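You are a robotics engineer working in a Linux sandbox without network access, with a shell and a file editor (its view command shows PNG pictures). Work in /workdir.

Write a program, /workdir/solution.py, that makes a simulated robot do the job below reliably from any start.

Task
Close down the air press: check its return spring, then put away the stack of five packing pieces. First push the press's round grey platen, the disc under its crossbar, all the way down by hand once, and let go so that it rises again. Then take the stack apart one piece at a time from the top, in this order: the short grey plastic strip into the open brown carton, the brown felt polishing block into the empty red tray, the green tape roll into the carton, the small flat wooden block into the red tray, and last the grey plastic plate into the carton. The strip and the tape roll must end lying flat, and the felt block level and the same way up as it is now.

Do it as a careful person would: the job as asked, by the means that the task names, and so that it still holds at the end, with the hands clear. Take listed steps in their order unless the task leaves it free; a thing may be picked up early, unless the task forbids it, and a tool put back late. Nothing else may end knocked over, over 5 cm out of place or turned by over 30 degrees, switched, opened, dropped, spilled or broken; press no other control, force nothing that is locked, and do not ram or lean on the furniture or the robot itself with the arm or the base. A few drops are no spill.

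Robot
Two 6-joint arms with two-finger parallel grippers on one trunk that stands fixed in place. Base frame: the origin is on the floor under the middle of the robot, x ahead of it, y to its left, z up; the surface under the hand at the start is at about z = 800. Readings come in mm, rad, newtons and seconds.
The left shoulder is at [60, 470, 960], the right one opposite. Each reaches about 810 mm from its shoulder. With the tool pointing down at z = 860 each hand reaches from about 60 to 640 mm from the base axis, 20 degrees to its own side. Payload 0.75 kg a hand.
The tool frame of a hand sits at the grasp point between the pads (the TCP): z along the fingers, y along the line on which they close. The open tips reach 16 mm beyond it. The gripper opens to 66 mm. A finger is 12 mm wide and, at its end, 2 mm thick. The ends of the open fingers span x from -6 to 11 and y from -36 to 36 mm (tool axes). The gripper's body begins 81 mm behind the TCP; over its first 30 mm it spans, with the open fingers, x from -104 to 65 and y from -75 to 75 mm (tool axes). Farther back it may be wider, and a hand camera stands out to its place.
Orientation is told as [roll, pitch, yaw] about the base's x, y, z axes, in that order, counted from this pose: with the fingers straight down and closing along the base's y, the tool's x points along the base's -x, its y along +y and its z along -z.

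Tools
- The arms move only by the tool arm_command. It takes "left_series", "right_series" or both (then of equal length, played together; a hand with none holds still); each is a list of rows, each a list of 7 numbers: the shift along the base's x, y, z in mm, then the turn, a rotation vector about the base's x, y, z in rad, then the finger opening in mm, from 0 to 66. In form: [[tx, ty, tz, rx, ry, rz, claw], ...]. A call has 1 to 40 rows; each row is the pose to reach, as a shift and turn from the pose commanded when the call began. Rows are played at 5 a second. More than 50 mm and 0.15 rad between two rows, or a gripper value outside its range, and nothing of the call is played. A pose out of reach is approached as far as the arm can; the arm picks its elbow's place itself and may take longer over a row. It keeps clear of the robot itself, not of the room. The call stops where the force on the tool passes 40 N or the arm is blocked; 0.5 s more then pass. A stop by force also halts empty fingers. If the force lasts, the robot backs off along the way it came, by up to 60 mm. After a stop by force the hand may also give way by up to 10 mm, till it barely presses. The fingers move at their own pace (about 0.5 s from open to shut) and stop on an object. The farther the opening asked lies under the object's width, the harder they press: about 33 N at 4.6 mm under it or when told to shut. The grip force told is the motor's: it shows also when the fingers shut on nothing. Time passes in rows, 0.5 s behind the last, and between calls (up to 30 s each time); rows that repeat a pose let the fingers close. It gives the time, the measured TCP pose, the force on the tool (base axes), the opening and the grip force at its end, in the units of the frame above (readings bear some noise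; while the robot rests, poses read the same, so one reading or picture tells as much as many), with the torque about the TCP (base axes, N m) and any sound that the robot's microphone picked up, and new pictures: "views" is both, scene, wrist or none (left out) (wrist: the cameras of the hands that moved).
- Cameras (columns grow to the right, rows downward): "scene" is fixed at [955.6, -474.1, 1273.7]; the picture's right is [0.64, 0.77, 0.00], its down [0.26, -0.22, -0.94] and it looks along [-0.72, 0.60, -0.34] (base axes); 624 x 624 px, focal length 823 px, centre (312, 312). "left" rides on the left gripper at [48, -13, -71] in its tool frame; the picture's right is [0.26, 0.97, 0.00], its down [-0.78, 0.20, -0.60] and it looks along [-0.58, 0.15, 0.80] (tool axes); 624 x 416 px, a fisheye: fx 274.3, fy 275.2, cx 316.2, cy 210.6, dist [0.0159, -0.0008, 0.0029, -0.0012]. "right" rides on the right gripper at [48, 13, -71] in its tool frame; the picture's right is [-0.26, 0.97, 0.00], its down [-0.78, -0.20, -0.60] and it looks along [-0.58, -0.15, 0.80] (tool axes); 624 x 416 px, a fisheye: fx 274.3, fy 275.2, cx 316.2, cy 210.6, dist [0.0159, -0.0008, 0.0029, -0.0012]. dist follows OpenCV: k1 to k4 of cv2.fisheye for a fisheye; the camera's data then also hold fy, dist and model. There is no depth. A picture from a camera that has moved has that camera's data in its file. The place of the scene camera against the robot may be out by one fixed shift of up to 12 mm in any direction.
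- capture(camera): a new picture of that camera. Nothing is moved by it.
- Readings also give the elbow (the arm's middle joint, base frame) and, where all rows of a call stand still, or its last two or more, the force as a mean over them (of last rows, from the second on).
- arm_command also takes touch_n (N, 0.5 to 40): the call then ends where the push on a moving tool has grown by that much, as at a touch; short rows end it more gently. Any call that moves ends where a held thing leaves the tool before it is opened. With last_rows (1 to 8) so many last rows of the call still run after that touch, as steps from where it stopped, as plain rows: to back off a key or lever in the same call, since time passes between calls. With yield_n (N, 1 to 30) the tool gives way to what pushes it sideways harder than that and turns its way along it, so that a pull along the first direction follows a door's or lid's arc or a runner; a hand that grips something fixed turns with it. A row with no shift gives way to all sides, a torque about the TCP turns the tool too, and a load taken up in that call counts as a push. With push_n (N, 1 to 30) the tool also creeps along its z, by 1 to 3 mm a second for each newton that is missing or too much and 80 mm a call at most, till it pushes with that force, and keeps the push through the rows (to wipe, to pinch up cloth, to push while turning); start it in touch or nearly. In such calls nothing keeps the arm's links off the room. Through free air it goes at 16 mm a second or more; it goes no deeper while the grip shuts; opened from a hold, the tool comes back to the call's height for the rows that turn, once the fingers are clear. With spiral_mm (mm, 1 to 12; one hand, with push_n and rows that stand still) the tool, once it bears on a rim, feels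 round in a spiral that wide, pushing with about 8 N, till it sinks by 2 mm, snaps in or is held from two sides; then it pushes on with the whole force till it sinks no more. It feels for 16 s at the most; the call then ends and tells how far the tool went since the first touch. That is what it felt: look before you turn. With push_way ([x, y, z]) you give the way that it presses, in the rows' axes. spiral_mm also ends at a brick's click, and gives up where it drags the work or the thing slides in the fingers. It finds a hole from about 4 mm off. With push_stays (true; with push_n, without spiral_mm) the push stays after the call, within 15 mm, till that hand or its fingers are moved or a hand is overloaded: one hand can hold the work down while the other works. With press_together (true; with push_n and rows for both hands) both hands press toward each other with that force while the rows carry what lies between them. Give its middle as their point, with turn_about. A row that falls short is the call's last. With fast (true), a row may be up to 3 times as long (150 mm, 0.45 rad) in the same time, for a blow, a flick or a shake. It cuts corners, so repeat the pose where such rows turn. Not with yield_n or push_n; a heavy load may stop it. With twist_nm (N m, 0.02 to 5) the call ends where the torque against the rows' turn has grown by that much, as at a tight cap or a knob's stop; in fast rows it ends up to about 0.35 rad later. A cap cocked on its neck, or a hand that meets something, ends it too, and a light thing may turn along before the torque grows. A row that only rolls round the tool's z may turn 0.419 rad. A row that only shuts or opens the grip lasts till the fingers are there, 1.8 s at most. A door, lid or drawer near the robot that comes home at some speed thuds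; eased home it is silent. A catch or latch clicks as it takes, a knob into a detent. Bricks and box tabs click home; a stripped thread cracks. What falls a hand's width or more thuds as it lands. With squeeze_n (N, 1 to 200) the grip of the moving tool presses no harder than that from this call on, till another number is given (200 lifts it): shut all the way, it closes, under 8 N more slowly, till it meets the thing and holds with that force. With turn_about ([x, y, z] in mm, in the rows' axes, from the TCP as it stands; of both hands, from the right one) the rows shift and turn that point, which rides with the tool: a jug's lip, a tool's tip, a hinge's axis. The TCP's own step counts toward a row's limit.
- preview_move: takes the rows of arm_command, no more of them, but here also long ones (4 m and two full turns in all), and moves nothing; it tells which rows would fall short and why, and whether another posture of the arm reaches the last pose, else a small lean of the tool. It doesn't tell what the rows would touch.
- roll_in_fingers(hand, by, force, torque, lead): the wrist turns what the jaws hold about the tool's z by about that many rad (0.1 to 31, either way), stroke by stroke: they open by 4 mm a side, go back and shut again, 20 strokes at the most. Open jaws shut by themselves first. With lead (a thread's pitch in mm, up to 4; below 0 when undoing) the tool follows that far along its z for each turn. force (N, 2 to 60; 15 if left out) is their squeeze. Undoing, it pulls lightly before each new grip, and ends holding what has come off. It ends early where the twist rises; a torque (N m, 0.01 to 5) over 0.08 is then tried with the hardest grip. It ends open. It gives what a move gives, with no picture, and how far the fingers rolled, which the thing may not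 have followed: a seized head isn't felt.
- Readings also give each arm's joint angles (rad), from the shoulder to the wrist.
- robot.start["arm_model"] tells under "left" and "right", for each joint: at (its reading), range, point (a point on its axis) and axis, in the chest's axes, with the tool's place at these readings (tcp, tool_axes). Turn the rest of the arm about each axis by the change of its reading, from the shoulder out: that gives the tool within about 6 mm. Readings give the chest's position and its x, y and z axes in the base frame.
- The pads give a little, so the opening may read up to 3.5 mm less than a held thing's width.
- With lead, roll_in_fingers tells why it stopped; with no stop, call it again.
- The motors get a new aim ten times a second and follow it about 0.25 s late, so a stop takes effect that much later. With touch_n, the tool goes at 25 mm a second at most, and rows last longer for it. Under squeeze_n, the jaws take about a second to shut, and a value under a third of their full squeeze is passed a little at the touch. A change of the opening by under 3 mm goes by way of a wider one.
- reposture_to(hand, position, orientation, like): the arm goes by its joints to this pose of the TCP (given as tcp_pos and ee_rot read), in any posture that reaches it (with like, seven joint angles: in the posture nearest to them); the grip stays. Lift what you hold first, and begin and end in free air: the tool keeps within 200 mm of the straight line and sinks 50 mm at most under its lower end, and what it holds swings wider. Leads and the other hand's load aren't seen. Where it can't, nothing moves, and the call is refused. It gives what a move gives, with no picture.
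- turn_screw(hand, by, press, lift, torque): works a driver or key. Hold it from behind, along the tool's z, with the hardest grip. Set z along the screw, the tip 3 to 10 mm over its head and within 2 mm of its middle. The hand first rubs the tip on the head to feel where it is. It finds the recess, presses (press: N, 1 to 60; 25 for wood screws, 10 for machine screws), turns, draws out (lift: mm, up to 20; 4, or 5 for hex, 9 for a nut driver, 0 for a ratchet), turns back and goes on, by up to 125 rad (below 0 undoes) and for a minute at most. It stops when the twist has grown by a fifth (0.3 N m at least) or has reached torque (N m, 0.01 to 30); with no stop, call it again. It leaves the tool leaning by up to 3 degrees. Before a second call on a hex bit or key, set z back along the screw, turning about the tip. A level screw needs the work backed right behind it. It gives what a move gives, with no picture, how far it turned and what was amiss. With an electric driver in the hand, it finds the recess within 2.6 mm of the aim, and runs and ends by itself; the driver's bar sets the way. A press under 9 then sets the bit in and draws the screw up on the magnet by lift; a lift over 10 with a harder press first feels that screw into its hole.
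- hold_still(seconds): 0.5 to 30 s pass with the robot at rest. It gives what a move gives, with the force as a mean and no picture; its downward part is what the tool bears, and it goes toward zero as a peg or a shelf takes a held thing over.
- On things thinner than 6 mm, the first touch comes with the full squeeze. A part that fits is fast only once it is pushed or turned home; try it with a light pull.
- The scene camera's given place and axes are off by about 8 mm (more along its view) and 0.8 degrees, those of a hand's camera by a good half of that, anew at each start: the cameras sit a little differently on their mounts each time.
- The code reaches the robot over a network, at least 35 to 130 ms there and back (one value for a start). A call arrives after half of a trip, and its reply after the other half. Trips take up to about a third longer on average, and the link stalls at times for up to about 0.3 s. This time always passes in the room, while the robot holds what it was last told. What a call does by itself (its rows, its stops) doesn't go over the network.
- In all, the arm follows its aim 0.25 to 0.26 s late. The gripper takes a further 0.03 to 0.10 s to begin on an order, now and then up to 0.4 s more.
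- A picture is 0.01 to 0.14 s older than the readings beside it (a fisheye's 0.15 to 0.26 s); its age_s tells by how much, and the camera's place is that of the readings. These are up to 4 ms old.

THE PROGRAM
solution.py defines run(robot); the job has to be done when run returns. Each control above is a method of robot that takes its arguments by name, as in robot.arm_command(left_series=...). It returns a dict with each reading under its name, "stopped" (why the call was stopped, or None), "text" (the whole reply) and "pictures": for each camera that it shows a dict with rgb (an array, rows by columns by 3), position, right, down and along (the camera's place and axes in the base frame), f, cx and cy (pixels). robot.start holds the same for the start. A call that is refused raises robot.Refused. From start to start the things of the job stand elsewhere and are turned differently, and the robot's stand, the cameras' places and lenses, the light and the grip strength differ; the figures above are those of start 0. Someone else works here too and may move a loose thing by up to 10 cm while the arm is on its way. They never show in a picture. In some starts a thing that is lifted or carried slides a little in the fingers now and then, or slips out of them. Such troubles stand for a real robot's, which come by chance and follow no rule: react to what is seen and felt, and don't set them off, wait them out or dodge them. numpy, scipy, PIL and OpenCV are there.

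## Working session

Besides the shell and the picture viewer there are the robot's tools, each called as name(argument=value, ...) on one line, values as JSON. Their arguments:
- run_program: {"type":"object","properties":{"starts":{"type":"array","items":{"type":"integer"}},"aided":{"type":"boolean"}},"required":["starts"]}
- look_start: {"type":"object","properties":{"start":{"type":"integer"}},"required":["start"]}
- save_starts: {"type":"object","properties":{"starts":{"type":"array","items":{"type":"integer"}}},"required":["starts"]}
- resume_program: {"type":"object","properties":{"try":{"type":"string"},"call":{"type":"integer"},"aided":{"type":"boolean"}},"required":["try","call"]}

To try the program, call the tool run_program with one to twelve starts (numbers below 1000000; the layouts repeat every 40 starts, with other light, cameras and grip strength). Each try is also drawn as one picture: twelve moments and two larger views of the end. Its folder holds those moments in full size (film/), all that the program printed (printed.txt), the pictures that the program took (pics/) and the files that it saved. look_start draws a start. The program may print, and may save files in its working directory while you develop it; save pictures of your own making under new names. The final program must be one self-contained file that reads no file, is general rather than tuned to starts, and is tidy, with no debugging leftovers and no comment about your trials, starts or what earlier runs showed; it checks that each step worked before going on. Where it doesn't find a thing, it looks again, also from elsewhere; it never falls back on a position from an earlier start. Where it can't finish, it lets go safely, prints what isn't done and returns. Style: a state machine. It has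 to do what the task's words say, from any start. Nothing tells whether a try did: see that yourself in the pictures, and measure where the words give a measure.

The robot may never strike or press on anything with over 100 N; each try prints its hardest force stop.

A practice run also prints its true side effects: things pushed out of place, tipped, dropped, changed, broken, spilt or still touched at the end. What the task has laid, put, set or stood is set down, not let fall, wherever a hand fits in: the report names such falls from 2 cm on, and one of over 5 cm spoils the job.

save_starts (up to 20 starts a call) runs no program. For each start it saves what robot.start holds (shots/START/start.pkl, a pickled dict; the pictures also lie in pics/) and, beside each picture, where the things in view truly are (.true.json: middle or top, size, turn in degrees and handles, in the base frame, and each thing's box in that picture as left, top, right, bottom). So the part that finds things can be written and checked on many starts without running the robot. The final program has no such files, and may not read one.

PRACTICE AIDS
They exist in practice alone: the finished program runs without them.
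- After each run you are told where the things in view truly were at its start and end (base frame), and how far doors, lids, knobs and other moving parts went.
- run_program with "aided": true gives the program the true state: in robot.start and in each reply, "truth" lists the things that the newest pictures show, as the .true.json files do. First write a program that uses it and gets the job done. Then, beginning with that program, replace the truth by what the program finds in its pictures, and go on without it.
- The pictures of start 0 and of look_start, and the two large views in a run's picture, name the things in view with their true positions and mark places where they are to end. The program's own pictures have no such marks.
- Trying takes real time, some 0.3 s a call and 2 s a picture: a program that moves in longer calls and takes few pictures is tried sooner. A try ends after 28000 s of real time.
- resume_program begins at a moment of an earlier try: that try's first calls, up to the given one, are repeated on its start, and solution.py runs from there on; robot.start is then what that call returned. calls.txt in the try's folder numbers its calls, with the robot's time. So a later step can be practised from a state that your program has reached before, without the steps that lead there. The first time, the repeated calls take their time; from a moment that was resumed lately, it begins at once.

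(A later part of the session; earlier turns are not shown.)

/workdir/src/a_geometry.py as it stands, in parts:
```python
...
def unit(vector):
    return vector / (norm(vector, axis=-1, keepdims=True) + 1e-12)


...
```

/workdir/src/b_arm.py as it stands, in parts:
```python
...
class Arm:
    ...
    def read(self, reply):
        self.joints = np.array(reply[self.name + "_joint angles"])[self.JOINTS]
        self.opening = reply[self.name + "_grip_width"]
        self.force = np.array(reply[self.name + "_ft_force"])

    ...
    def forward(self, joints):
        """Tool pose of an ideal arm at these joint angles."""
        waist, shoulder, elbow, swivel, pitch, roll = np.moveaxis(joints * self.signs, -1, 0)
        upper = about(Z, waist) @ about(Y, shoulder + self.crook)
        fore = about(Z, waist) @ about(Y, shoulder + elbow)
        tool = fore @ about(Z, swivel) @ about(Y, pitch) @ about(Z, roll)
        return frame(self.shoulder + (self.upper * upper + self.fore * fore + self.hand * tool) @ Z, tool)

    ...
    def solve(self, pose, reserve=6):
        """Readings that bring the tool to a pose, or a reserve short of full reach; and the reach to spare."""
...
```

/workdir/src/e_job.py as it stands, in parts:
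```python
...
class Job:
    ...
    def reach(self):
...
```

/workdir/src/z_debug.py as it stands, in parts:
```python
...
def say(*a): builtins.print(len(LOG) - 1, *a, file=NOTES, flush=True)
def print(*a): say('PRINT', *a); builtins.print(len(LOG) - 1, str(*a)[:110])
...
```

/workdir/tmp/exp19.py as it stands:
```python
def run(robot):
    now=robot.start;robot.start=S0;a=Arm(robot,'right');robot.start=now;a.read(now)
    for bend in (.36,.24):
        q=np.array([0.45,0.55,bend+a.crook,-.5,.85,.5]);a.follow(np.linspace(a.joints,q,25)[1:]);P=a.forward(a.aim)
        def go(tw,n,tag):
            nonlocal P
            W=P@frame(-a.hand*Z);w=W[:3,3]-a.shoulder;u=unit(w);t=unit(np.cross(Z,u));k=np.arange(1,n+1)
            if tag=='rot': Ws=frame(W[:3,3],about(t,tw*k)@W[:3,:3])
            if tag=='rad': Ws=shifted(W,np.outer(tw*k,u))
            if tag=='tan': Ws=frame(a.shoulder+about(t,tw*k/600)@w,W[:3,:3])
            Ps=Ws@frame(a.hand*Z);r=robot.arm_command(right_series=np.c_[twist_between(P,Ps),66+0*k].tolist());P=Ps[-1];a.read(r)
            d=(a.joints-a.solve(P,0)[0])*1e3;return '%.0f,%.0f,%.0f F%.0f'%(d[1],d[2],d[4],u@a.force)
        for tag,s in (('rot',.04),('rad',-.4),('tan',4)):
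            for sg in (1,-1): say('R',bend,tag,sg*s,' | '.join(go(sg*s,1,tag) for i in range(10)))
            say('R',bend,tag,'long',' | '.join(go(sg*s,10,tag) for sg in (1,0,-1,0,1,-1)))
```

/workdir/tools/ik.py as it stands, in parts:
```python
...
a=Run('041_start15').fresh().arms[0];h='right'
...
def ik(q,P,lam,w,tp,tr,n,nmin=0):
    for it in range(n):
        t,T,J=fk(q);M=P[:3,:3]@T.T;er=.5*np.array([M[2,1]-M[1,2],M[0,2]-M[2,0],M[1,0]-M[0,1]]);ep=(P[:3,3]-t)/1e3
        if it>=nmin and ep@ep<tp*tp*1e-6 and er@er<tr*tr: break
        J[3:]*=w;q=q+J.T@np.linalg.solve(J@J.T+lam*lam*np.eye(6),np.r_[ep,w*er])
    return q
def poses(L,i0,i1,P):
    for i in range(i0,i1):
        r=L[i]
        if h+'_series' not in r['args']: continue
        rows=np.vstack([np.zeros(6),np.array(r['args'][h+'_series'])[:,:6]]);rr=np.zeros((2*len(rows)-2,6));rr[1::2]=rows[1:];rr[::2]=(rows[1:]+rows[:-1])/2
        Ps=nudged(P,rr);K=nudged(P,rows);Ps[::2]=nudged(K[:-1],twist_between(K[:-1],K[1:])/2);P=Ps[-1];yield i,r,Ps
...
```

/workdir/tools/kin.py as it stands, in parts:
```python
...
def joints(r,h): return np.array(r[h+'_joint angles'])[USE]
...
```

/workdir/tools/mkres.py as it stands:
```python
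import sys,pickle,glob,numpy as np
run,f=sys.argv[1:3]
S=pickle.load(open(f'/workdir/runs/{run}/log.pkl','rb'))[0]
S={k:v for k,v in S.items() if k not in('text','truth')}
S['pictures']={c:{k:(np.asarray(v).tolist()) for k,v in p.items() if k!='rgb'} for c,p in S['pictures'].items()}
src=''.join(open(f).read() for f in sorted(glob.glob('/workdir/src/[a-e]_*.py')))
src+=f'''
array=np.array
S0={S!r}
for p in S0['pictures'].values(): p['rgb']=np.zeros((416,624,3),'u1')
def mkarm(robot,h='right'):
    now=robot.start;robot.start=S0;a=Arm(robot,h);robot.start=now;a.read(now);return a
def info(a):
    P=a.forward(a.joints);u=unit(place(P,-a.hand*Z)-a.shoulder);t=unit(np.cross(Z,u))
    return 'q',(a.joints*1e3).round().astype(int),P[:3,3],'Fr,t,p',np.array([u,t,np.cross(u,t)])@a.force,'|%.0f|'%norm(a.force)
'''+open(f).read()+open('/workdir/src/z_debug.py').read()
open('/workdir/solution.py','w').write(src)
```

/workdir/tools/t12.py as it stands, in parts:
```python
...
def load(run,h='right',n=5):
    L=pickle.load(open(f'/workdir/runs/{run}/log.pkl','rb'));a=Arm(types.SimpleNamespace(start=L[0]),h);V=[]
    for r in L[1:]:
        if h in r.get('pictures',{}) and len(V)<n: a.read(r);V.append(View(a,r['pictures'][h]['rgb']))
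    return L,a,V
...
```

```bash
cd /workdir; cat > tools/r.sh <<'E'
for d in /workdir/runs/$1*; do echo ${d##*/} $(grep ' push ' $d/notes.txt); grep ' R ' $d/notes.txt | sed 's/ R / /' | sort -s -k2,${2:-3} | cut -c1-260; done
E
sh tools/r.sh 048
```

```text
048_start68 29 push right -4.7 [ -1. -11.4 24.4 -28.5 50. 15.7 31. ]
98 0.125 10 35@28 F4,27|68@29 F-4,29T|X1/7|X4/6|X3/6|X5/6|X6/6|X3/6|X4/6|X4/6|X6/6|X4/6|X6/6|X4/6|X4/6|X6/6|X4/6|X6/6 [-0.0] W3 FAIL
174 0.125 10 34@28 F-11,28|X7/7|X3/6|X4/6|X4/6|X4/6|X4/6|X6/6|X6/6|X4/6|X6/6|X4/6|X6/6|X4/6|X4/6|71@32 F-13,35 [-0.0] W1 FAIL
263 0.125 10 37@27 F-3,26|67@29 F3,31T|X6/6|X4/6|X6/6|X6/6|X6/6|X6/6|66@27 F-2,34|X6/6|X4/6|X7/7|X5/6|X6/6|X4/6|X3/6|X4/6|X4/6|X5/6|X4/6|X6/6 [-0.0] W1 FAIL
127 0.125 13 37@27 F4,27|70@33 F3,37T [68.7] W0 
206 0.125 13 35@27 F-5,28|X7/7|X5/6|X6/6|X3/6|X6/6|X6/6|X4/7|X5/6|70@35 F-11,33 [-0.0] W0 FAIL
116 0.16 10 45@33 F-2,27|X3/7|X3/7|X4/7|X4/7|71@34 F-3,33 [-0.0] W1 FAIL
181 0.16 10 46@34 F-2,26 [40.1] W0 FAIL
55 0.16 8 36@28 F-11,28|X5/7|X6/6|X7/7|X6/7|X2/7|X7/7|65@28 F2,33|X5/7|X2/7|X3/6|X2/7|70@37 F-14,32 [-0.0] W0 FAIL
133 0.16 8 49@33 F-23,29 [41.5] W0 FAIL
213 0.16 8 45@34 F6,27 [38.9] W0 FAIL
048_start83 29 push right -1.1 [ -1. 1.2 27.9 -26.9 16.2 17.5 26. ]
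118 0.125 10 31@28 F23,26|X7/7|X5/6|X5/6|X4/6|X6/7|X6/6|X5/6|X5/6|X6/6|70@33 F-7,28 [70.0] W0 
276 0.125 10 28@30 F-25,27|X2/8|X4/7|X7/7|X6/6|X6/6|X5/6|X5/6|X6/6|X6/6|X6/6|70@33 F-16,28 [69.8] W0 
193 0.125 13 36@28 F-16,25|X3/8|X4/7|X7/7|X5/7|64@31 F-19,30|X4/6|X5/6|X6/6|69@31 F-20,33T|X2/7|X4/6|X4/6 [33.3] W0 
162 0.16 10 40@28 F0,25|65@31 F-28,30|X4/7|X7/7|X5/7|X7/7|X4/7|X4/7|X7/7|X6/7|66@34 F-20,29|X3/7|X3/7|X7/7|X7/7|X4/7|X7/7|X4/7|X6/7|X7/7|X7/7|X5/7|74@67 F-21,29 [-0.0] W0 FAIL
90 0.16 8 32@28 F-24,27|X4/8|X7/8|X4/7|X7/8|X5/7|X5/8|X8/8|X5/7|X4/7|59@33 F-19,28|X4/7|X6/7|X4/7|X4/7|X7/8|66@33 F6,28|X2/7|X7/7|X7/7|X7/7|X7/7|X5/7|X6/7|X7/7|X6/7|X5/7|X7/7|X7/7|X6/7 [-0.0] W0 FAIL
246 0.16 8 29@28 F21,26|X6/8|X5/7|X6/7|X5/7|X6/7|X7/7|X3/7|X7/7|X4/7|X5/7|X7/7|X6/7|X6/7|X7/7|X5/7|X7/7|X6/7|X7/7|X7/7|X7/7|X5/7|X7/7|X7/7|X7/7|X5/7|75@70 F-12,32 [-0.0] W0 FAIL
048_start92 28 push right -2.4 [ -1. 2.9 28. -26. 15.8 17.9 26.4]
86 0.125 10 44@30 F1,22|X6/6|X6/6|X4/7|X4/6|X4/5|X3/4|71@50 F-11,30 [-0.0] W0 FAIL
253 0.125 10 X7/7|66@28 F-9,26T|X4/6|X7/7|64@27 F-13,32|X2/7|X4/7|X4/7|X4/7|X7/7|X6/6|X3/7|X5/6|X6/6|70@50 F2,36 [-0.0] W0 FAIL
188 0.125 13 44@28 F-20,22|X4/7|X3/7|67@28 F-12,24T|X4/6|62@26 F12,32|X3/6|X4/7|X6/6|X4/6|X4/6|X6/6|X6/6|X4/6|62@28 F-24,32|X4/6|X5/6|X4/6|X6/7|X4/6|69@28 F-3,26 [70.0] W0 
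145 0.16 10 38@28 F-12,22|X7/7|X7/7|64@30 F-4,28|X3/7|X4/7|X4/7|X4/7|66@28 F0,30T|X4/7|X4/7|X5/7|X5/7|X7/7|X7/7|X6/7|X7/7|X4/7|X7/7|X6/7|X5/6|61@31 F-26,28|X3/7|X4/7|X6/7|X4/6|X7/7|67@30 F-8,29 [68.5] W0 
290 0.16 10 37@26 F-11,22|X6/7|X5/7|X7/7|X4/7|60@31 F4,31|X3/7|X6/7|X5/7|X5/5|67@30 F6,30|X3/7|X4/4|X5/7|X6/7|68@28 F-11,34|X3/7 [58.2] W0 
69 0.16 8 39@26 F-4,23|X7/7|X4/7|X5/7|X7/7|X4/7|X5/7|X3/7|X7/7|X7/7|X3/7|X3/7|X4/6|X3/5|X6/7|X5/7|X5/5|X3/3|X3/3|X7/7|X4/7|X6/7|X4/7|X4/6|X6/7|71@57 F-14,33 [-0.0] W0 FAIL
223 0.16 8 X4/8|38@27 F6,20|X6/7|X7/7|X4/7|X5/7|60@30 F4,29|X4/7|X4/7|X6/7|X4/6|X6/8|X4/7|X8/8|X4/7|X5/6|X4/4|X3/3|X3/3|X3/3|72@55 F5,31 [-0.0] W0 FAIL
048_start99 29 push right 1.6 [ -1. -5.8 26.2 -23.8 12.2 20.6 33.2]
57 0.125 10 35@25 F-21,27|X7/7|69@27 F13,29|X4/7|X4/7|X4/6 [37.9] W0 
131 0.125 10 39@29 F-19,25|X3/7|69@29 F-11,29T|69@26 F-12,28 [70.0] W0 
199 0.125 10 35@25 F-10,24|X3/7|70@28 F0,29T [70.0] W0 
254 0.125 10 34@26 F-29,25|X7/7|70@27 F3,32 [70.0] W0 
100 0.125 13 39@27 F-13,23|X3/8|X3/7|62@27 F1,25|X4/7|X5/7|70@27 F-6,31T [70.0] W0 
169 0.125 13 32@26 F-20,27|69@29 F-1,31T|X2/7|X4/7|X6/6|X5/6|X4/6|X4/5 [37.0] W0 
232 0.125 13 41@28 F32,21|X5/7|X3/7|62@27 F4,23|70@27 F-18,29T [70.0] W1 
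79 0.16 10 36@27 F-19,27|X2/8|X4/7|66@29 F16,25T|X3/7|65@30 F4,31|X3/7|X4/7|X4/7|X3/7|74@36 F2,31 [33.7] W0 FAIL
154 0.16 10 44@30 F-3,22|X3/7|X4/7|63@29 F-10,27|X6/6|X6/6|X6/6|70@28 F-3,32 [70.0] W0 
219 0.16 10 35@28 F-26,26|X6/7|X6/6|X4/7|68@30 F-16,29|69@28 F-16,31|X3/6 [42.0] W0 
267 0.16 10 40@27 F-16,23|69@27 F-5,28T|X5/6|69@25 F0,32 [70.0] W0 
44 0.16 8 38@26 F-11,23|X3/6|X7/7|69@28 F-22,28|X3/7 [44.4] W0 
120 0.16 8 42@27 F-23,22|X4/7|X3/7|65@28 F11,24T|X6/6|X4/7|69@28 F1,26 [70.0] W0 
190 0.16 8 38@27 F-19,27|X3/8|X3/7|X7/7|X7/7|69@28 F1,28|69@26 F-3,29 [70.0] W0 
245 0.16 8 37@26 F25,25|69@27 F24,30T|X3/7 [60.3] W0 
```

```bash
cd /workdir && cat > tools/ik3.py <<'E'
exec(open('/workdir/tools/ik.py').read().split("if __name__=='__main__':\n  for run")[0])
L=pickle.load(open('runs/047_start89/log.pkl','rb'));L0=pickle.load(open('runs/046_start89/log.pkl','rb'))
a.read(L0[0]);q0=a.joints-np.array([0,.011,.006,0,0,0]);S=[]
for i,r,Ps in poses(L,1,len(L),a.forward(q0)):
    a.read(r);u=unit(a.reach(a.joints));S.append(dict(i=i,Ps=Ps,q=a.joints.copy(),Fu=u@a.force,Ft=unit(Z-u[2]*u)@a.force,nom=a.solve(Ps[-1],0)[0],row=np.array(r['args']['right_series'][-1][:6]),u=u,r=r))
if __name__=='__main__':
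    for s in S[int(sys.argv[1]):int(sys.argv[2])]:
        print(s['i'],len(s['Ps'])//2,(s['q']-s['nom'])*1e3,'F %.0f %.1f'%(s['Fu'],s['Ft']),np.round(s['row'][:3],2).tolist(),'%.2f'%(s['u']@(np.round(s['row'][:3])-s['row'][:3])),s['r']['chest position'][:2],s['r']['time'])
E
python tools/ik3.py 78 108; python tools/ik3.py 131 154
```

```text
79 10 [-0.7 52.6  0.8  4.9  3.4 -1.5] F 9 -6.8 [-20.64, -9.92, 32.55] -0.04 [-0.2, -0.2] 105.8
80 26 [-1.7 40.5 10.2  8.2 -1.4 -4.7] F 30 -5.2 [-28.12, -11.03, 84.28] -0.10 [-0.2, -0.2] 111.6
81 1 [ -1.7  35.9  23.7  -8.7 -13.8  18.8] F 29 -6.5 [-1.13, -0.55, -7.34] 0.16 [-0.2, -0.2] 112.4
82 1 [-1.7 42.2  9.4  2.8 -2.4  2.2] F -10 -4.6 [-1.39, -0.67, -7.29] 0.35 [-0.2, -0.2] 113.3
83 1 [-1.7 41.5  9.1 -1.5 -1.4  1.5] F -11 -3.3 [-1.65, -0.8, -7.22] -0.16 [-0.2, -0.2] 114.4
84 1 [-1.7 39.7  5.1  0.3 -6.6  5.8] F 20 -5.3 [-1.91, -0.93, -7.14] 0.01 [-0.2, -0.2] 115.4
85 1 [-1.7 40.8  1.2  0.2 -2.1  7.3] F 8 -5.2 [-2.16, -1.05, -7.05] 0.16 [-0.2, -0.2] 116.2
86 1 [ -1.7  47.8 -22.6   2.   15.2  -0. ] F -15 -2.1 [-2.42, -1.17, -6.95] 0.30 [-0.2, -0.2] 117.0
87 1 [-1.7 45.7 -5.2  3.8 10.3 -4. ] F -13 -2.9 [-2.66, -1.29, -6.84] -0.24 [-0.2, -0.2] 118.0
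88 1 [-1.7 43.6  0.3  5.4  0.1  0.5] F -1 -5.4 [-2.91, -1.41, -6.71] -0.12 [-0.2, -0.2] 118.9
89 1 [-1.7 42.5  4.   1.8 -1.2 -1.6] F -8 -5.1 [-3.15, -1.53, -6.58] -0.33 [-0.2, -0.2] 119.7
90 1 [-1.7 36.2 14.8  2.9 -7.6  4.9] F 29 -7.3 [-3.38, -1.64, -6.43] 0.42 [-0.2, -0.2] 120.5
91 1 [ -1.7  26.5  34.    1.8 -10.2   2.4] F 22 -5.1 [3.38, 1.64, 6.43] -0.42 [-0.2, -0.2] 121.3
92 1 [-1.7 25.6 33.3  1.4 -4.9  4.5] F 25 -4.6 [3.15, 1.53, 6.58] 0.33 [-0.2, -0.2] 122.3
93 1 [-1.7 26.7 30.8 -5.2 -1.7  6. ] F 9 -3.4 [2.91, 1.41, 6.71] 0.12 [-0.2, -0.2] 123.1
94 1 [-1.7 30.8  8.4  2.  13.2  2. ] F -16 -0.3 [2.66, 1.29, 6.84] 0.24 [-0.2, -0.2] 124.0
95 1 [  0.3  22.8  41.2   0.2 -12.1   4.3] F 25 -4.3 [2.42, 1.17, 6.95] -0.30 [-0.2, -0.2] 124.8
96 1 [ 0.3 32.7  0.1 10.3 12.4 -6.2] F -17 -0.0 [2.16, 1.05, 7.05] -0.16 [-0.2, -0.2] 125.8
97 1 [ 0.3 20.5 37.1  0.5 -9.4  4.5] F 29 -3.7 [1.91, 0.93, 7.14] -0.01 [-0.2, -0.2] 126.6
98 1 [ 0.3 26.2 19.4  7.8  4.6 -7.8] F -17 -1.8 [1.65, 0.8, 7.22] 0.15 [-0.2, -0.2] 127.5
99 1 [ 0.3 17.9 35.7 -1.7 -7.8  2.8] F 11 -3.5 [1.39, 0.67, 7.29] -0.35 [-0.2, -0.2] 128.3
100 1 [  0.3  11.5  73.2 -15.8 -29.4  24.3] F 21 -6.0 [1.13, 0.55, 7.34] -0.16 [-0.2, -0.2] 129.4
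101 10 [ 0.3 25.2 21.8 -4.1 -2.6  4.9] F -15 -2.9 [-22.75, -11.05, -69.54] -0.46 [-0.2, -0.2] 132.2
102 10 [ 0.3 25.2 16.8 -4.1  0.4  2.9] F -12 -3.2 [0.0, 0.0, 0.0] 0.00 [-0.2, -0.2] 134.8
103 10 [ 0.3 18.5 17.2 -3.8  5.6  2.3] F -20 1.4 [22.75, 11.05, 69.54] 0.46 [-0.2, -0.2] 137.4
104 10 [ 0.3 18.5 16.2 -5.8  3.6  2.3] F -15 1.1 [0.0, 0.0, 0.0] 0.00 [-0.2, -0.2] 140.0
105 10 [ 0.3 27.2 18.8 -0.1  2.4  0.9] F -5 -3.9 [-22.75, -11.05, -69.54] -0.46 [-0.2, -0.2] 142.8
106 10 [ 0.3 21.5  7.2  1.2 15.6 -1.7] F -11 1.0 [22.75, 11.05, 69.54] 0.46 [-0.2, -0.2] 145.5
107 1 [ 0.3 28.5 -6.8  4.1 19.8 -6.2] F -10 1.0 [-0.26, -0.13, -0.27] 0.40 [-0.2, -0.2] 146.3
108 1 [ 0.3 30.  -7.9  1.8 15.6 -3.4] F 21 -1.0 [-0.26, -0.13, -0.27] 0.40 [-0.2, -0.2] 147.1
132 10 [  2.3  25.5 -25.8   3.2  20.6  -6.7] F -18 2.5 [2.64, 1.28, 2.72] 0.34 [-0.2, -0.2] 177.8
133 1 [  2.3  19.8 -25.6   6.3  22.2  -9.5] F 5 3.8 [2.45, 1.19, -2.95] -0.39 [-0.2, -0.2] 178.6
134 1 [  2.3  29.  -36.4   9.5  30.9 -14.3] F -13 4.6 [2.43, 1.18, -2.97] -0.37 [-0.2, -0.2] 179.4
135 1 [ 2.3 13.2 -0.2  0.7 12.5 -0.1] F 1 3.6 [2.42, 1.17, -2.99] -0.34 [-0.2, -0.2] 180.3
136 1 [ 2.3  2.5 28.  -7.1 -0.9 11. ] F 16 1.7 [2.4, 1.16, -3.01] -0.32 [-0.2, -0.2] 181.2
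137 1 [ 2.3 -1.3 24.3 -1.8  3.7  4. ] F 1 3.6 [2.38, 1.16, -3.03] -0.29 [-0.2, -0.2] 182.0
138 1 [ 2.3 -0.1 19.5 -2.4  8.3  4. ] F -7 4.4 [2.36, 1.15, -3.04] -0.27 [-0.2, -0.2] 182.8
139 1 [ 2.3  7.  10.8  1.1 12.9 -1.1] F -23 4.5 [2.34, 1.14, -3.06] -0.24 [-0.2, -0.2] 183.6
140 1 [ 2.3 15.2 -6.9  4.6 18.4 -8.2] F -14 3.3 [2.33, 1.13, -3.08] -0.22 [-0.2, -0.2] 184.6
141 1 [ 2.3 13.4 -6.6  5.1 17.9 -6.4] F -6 3.7 [2.31, 1.12, -3.1] -0.19 [-0.2, -0.2] 185.4
142 1 [ 0.3  2.6 10.7 -3.2  8.4  4.4] F 12 4.2 [2.29, 1.11, -3.11] -0.17 [-0.2, -0.2] 186.2
143 1 [ 2.3 11.4  7.4 -5.9  4.9  6.6] F -14 1.9 [-2.29, -1.11, 3.11] 0.17 [-0.2, -0.2] 187.0
144 1 [ 2.3 15.2 14.1 -7.4  2.4  7.8] F 8 -0.6 [-2.31, -1.12, 3.1] 0.19 [-0.2, -0.2] 187.9
145 1 [ 2.3 21.  11.8 -8.9  0.9  9.9] F 6 -1.3 [-2.33, -1.13, 3.08] 0.22 [-0.2, -0.2] 188.7
146 1 [ 2.3 30.9  8.5 -5.4  6.3  4. ] F -10 -2.8 [-2.34, -1.14, 3.06] 0.25 [-0.2, -0.2] 189.5
147 1 [ 2.3 34.7  5.3 -1.8  6.7  2. ] F 11 -4.3 [-2.36, -1.15, 3.04] 0.27 [-0.2, -0.2] 190.3
148 1 [ 2.3 42.5  3.  -0.1  7.1 -0. ] F -3 -5.7 [-2.38, -1.16, 3.03] 0.30 [-0.2, -0.2] 191.2
149 1 [ 2.3 50.2 -2.2 -1.3 11.5 -0.1] F -5 -5.8 [-2.4, -1.16, 3.01] 0.33 [-0.2, -0.2] 192.1
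150 1 [ 2.3 40.  10.6 -4.5  0.9  4.7] F 28 -6.8 [-2.42, -1.17, 2.99] 0.35 [-0.2, -0.2] 192.9
151 1 [ 2.3 43.8 10.4 -5.7  1.2  5.5] F 16 -6.8 [-2.43, -1.18, 2.97] 0.38 [-0.2, -0.2] 193.7
152 1 [ 2.3 51.5 -1.8 -3.8 10.6  2.3] F -8 -6.1 [-2.45, -1.19, 2.95] 0.40 [-0.2, -0.2] 194.5
153 10 [ 2.3  0.6  6.7 -3.2 10.4  4.4] F 9 4.1 [23.71, 11.51, -30.35] 0.59 [-0.2, -0.2] 197.1
154 10 [ 2.3  2.6  8.7 -5.2  8.4  4.4] F 5 4.0 [0.0, 0.0, 0.0] 0.00 [-0.2, -0.2] 199.8
```

```bash
cd /workdir && cat > tools/ik4.py <<'E'
exec(open('/workdir/tools/ik3.py').read().split("if __name__=='__main__':\n    for s")[0])
y=np.array([((s['q']-s['nom'])[2]*1e3+9*np.clip((s['Fu']+13*(s['Ft']+2)/6)/22,-1.3,1.3))*(s['nom'][2]-a.crook)*.15 for s in S])
keep=np.ones(len(S),bool);keep[[0,77,78,79,80]]=0;seg=np.arange(len(S))>78
def cen(v):
    v=v.copy()
    for m in (seg&keep,~seg&keep): v[m]-=v[m].mean()
    return v[keep]
def ik(q,P,lam,al,w,tp,n,nmin):
    for it in range(n):
        t,T,J=fk(q);M=P[:3,:3]@T.T;er=.5*np.array([M[2,1]-M[1,2],M[0,2]-M[2,0],M[1,0]-M[0,1]]);ep=(P[:3,3]-t)/1e3
        if it>=nmin and ep@ep<tp*tp*1e-6 and er@er<(tp*1e-2)**2: break
        J[3:]*=w;e=np.r_[ep,w*er];q=q+J.T@np.linalg.solve(J@J.T+(lam*lam+al*(e@e))*np.eye(6),e)
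    return q
def sim(par,tick,seed):
    q=S[0]['nom'];o=[0];m=S[0]['q']
    for s in S[1:]:
        if seed==1 and s['row'].any(): q=m
        for P in s['Ps'][tick-1::tick]: q=ik(q,P,*par)
        m=s['q'];o.append((q-s['nom'])[2]*(s['nom'][2]-a.crook)*150)
    return np.array(o)
print('std',cen(y).std(),'autocorr',[round(np.corrcoef(cen(y)[k:],cen(y)[:-k])[0,1],2) for k in (1,2,3,5,8)])
R=[]
for par in itertools.product((.002,.01,.02,.03,.05,.1),(0,1),(.2,.5,1),(.5,1,1.5,2),(40,),(0,1)):
  for tick in (1,2):
    for seed in (0,1):
        o=sim(par,tick,seed);R.append((round(np.corrcoef(np.diff(cen(o)),np.diff(cen(y)))[0,1],2),round(np.corrcoef(cen(o),cen(y))[0,1],2),round(cen(o).std(),2),par,tick,seed))
for k in (0,1):
    for r in sorted(R,key=lambda r:-r[k])[:6]: print(*r)
E
time python tools/ik4.py
```

```text
std 0.5562257464763624 autocorr [np.float64(0.43), np.float64(0.16), np.float64(0.02), np.float64(0.05), np.float64(-0.04)]
0.22 0.01 0.24 (0.002, 0, 0.2, 1, 40, 1) 2 1
0.22 0.01 0.25 (0.002, 0, 0.5, 1, 40, 1) 2 1
0.22 0.01 0.25 (0.002, 0, 1, 1, 40, 1) 2 1
0.15 -0.01 0.29 (0.002, 0, 0.5, 1, 40, 0) 2 1
0.15 -0.01 0.29 (0.002, 0, 1, 1, 40, 0) 2 1
0.14 -0.01 0.29 (0.002, 0, 0.2, 1, 40, 0) 2 1
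-0.01 0.31 0.39 (0.002, 1, 1, 1, 40, 1) 2 1
-0.03 0.31 0.4 (0.01, 1, 1, 1, 40, 1) 2 1
-0.06 0.31 0.43 (0.02, 1, 1, 1, 40, 1) 2 1
0.0 0.31 0.62 (0.1, 0, 0.2, 0.5, 40, 0) 2 1
-0.0 0.31 0.7 (0.1, 0, 0.5, 1, 40, 0) 2 1
-0.01 0.31 0.65 (0.1, 0, 1, 1, 40, 0) 2 1
real	1m27.839s
user	1m27.882s
sys	0m0.071s
```

```bash
cd /workdir && python - <<'E'
s=open('tmp/exp19.py').read()
s=s[:s.index("        for tag,s in")].replace("(.36,.24)","(.27,)").replace("'%.0f,%.0f,%.0f F%.0f'%(d[1],d[2],d[4],u@a.force)","'%.0f F%.0f'%(d[2],u@a.force)")+'''        for tag,s,n in (('rot',.04,1),('tan',6,1),('rot',.005,8),('tan',.75,8)):
            say('R',tag,s,n,'to and fro',' | '.join(go(sg*s,n,tag) for sg in (1,-1)*6))
        for tag,s,n in (('rot',.005,6),('tan',1,5),('rot',.003,1),('tan',.6,1)):
            for sg in (1,-1): say('R',tag,sg*s,n,' | '.join(go(sg*s,n,tag) for i in range(10)))
'''
open('tmp/exp20.py','w').write(s)
E
python tools/mkres.py 046_start89 tmp/exp20.py
```

```text
(no output)
```

resume_program(try="046_start89", call=1)

```text
start 89: the program ran to its end; ended at 185 s after 129 calls; force stops 0; side effects: none; picture: runs/049_start89/film.png
truly, at the start (base frame, mm): press platen middle [651.0, -143.0, 946.0], slid to -0.0 (shut 0.0, open 70.0); short grey plastic strip middle [360.0, -130.0, 882.0], turned -90.0 degrees; coaster carton middle [349.0, 16.0, 822.0], turned -85.0 degrees; felt polishing block middle [360.0, -130.0, 858.0], turned -90.0 degrees; red parts tray middle [328.0, -265.0, 816.0], turned -174.0 degrees; insulating tape middle [360.0, -130.0, 832.0], turned -90.0 degrees; wooden packing piece middle [360.0, -130.0, 819.0], turned -90.0 degrees; grey plastic plate middle [360.0, -130.0, 807.0], turned -90.0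 degrees; clamp pad middle [527.0, -234.0, 830.0], slid to -0.0 (shut 0.0, open 30.0); cork pad middle [565.0, 415.0, 811.0], turned -90.0 degrees; grooved pine coaster middle [555.0, 555.0, 806.0], turned -82.0 degrees; cork pad middle [566.0, 413.0, 808.0], turned -93.0 degrees; cork pad middle [565.0, 416.0, 805.0], turned -88.0 degrees; green cork tray middle [565.0, 415.0, 809.0], turned -90.0 degrees
truly, at the end (base frame, mm): press platen middle [651.0, -143.0, 946.0], slid to -0.0 (shut 0.0, open 70.0); short grey plastic strip middle [360.0, -130.0, 882.0], turned -90.0 degrees; coaster carton middle [349.0, 16.0, 822.0], turned -85.0 degrees; felt polishing block middle [360.0, -130.0, 858.0], turned -90.0 degrees; red parts tray middle [328.0, -265.0, 816.0], turned -174.0 degrees; insulating tape middle [360.0, -130.0, 832.0], turned -90.0 degrees; wooden packing piece middle [360.0, -130.0, 819.0], turned -90.0 degrees; grey plastic plate middle [360.0, -130.0, 807.0], turned -90.0 degrees; black suction head middle [653.0, -395.0, 885.0], turned -90.0 degrees; grooved pine coaster middle [669.0, -264.0, 864.0], turned -90.0 degrees; cork pad middle [565.0, 415.0, 811.0], turned -90.0 degrees; transfer pusher middle [681.0, -369.0, 873.0], slid to -0.0 (shut 0.0, open 122.0); cork pad middle [566.0, 413.0, 808.0], turned -93.0 degrees; cork pad middle [565.0, 416.0, 805.0], turned -88.0 degrees; green cork tray middle [565.0, 415.0, 809.0], turned -90.0 degrees; grooved pine coaster middle [555.0, 555.0, 806.0], turned -82.0 degrees
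truly, parts that move: press platen slides from 0 (shut) to 70 (open) mm: -0 at the start, -0 to -0 on the way, -0 at the end; clamp pad slides from 0 (shut) to 30 (open) mm: -0 at the start, -0 to -0 on the way, -0 at the end; tools drawer slides from 0 (shut) to 340 (open) mm: 0 at the start, 0 to 0 on the way, 0 at the end; transfer pusher slides from 0 (shut) to 122 (open) mm: -0 at the start, -0 to -0 on the way, -0 at the end
```

```bash
cd /workdir; cut -d' ' -f3- runs/049*/notes.txt
```

```text
rot 0.04 1 to and fro 29 F15 | 12 F-25 | 22 F-21 | 17 F-27 | 27 F14 | 25 F-3 | 52 F19 | 25 F-2 | 22 F-20 | 38 F22 | 48 F2 | 43 F-21
tan 6 1 to and fro 36 F-28 | 13 F-30 | 10 F-22 | 15 F6 | 15 F4 | 6 F-30 | 6 F3 | 8 F9 | 17 F14 | 27 F18 | 25 F-20 | 27 F-14
rot 0.005 8 to and fro -4 F-27 | 6 F4 | 27 F9 | 8 F-20 | 34 F23 | 6 F-24 | 36 F10 | 20 F-24 | 18 F-18 | 10 F-17 | 27 F-9 | 18 F3
tan 0.75 8 to and fro 17 F-5 | 15 F-27 | 12 F-15 | 8 F-9 | 3 F-25 | 12 F-26 | 12 F-16 | 22 F3 | 10 F-16 | -16 F-29 | 15 F15 | 18 F-21
rot 0.005 6 15 F-25 | 24 F19 | 24 F20 | 45 F-10 | 38 F27 | 41 F14 | 27 F-7 | 8 F12 | 38 F-5 | 20 F-13
rot -0.005 6 32 F18 | 25 F13 | 20 F11 | 10 F-27 | 3 F-26 | 13 F-24 | 38 F22 | 6 F-17 | 12 F-14 | 17 F10
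tan 1 5 -1 F-30 | -1 F-18 | 6 F5 | 13 F-3 | 1 F-30 | 5 F-6 | 3 F-12 | 8 F-7 | 17 F10 | 17 F10
tan -1 5 17 F-2 | 18 F12 | 24 F1 | 24 F12 | 20 F18 | 25 F34 | 13 F-9 | 17 F29 | 15 F17 | 6 F20
rot 0.003 1 29 F36 | 36 F37 | 24 F-2 | 31 F34 | 29 F-13 | 31 F18 | 31 F17 | 27 F34 | 39 F31 | 46 F36
rot -0.003 1 46 F25 | 43 F-9 | 38 F-14 | 36 F-15 | 29 F13 | 27 F-6 | 41 F33 | 41 F29 | 43 F28 | 31 F-17
tan 0.6 1 27 F-19 | 29 F-2 | 29 F8 | 29 F3 | 27 F-1 | 27 F-1 | 27 F6 | 27 F-0 | 25 F-12 | 27 F6
tan -0.6 1 20 F-24 | 24 F9 | 27 F20 | 27 F19 | 24 F-3 | 24 F-4 | 24 F-3 | 24 F-8 | 24 F-3 | 22 F-3
robot 243 all 246 cpu 1
```

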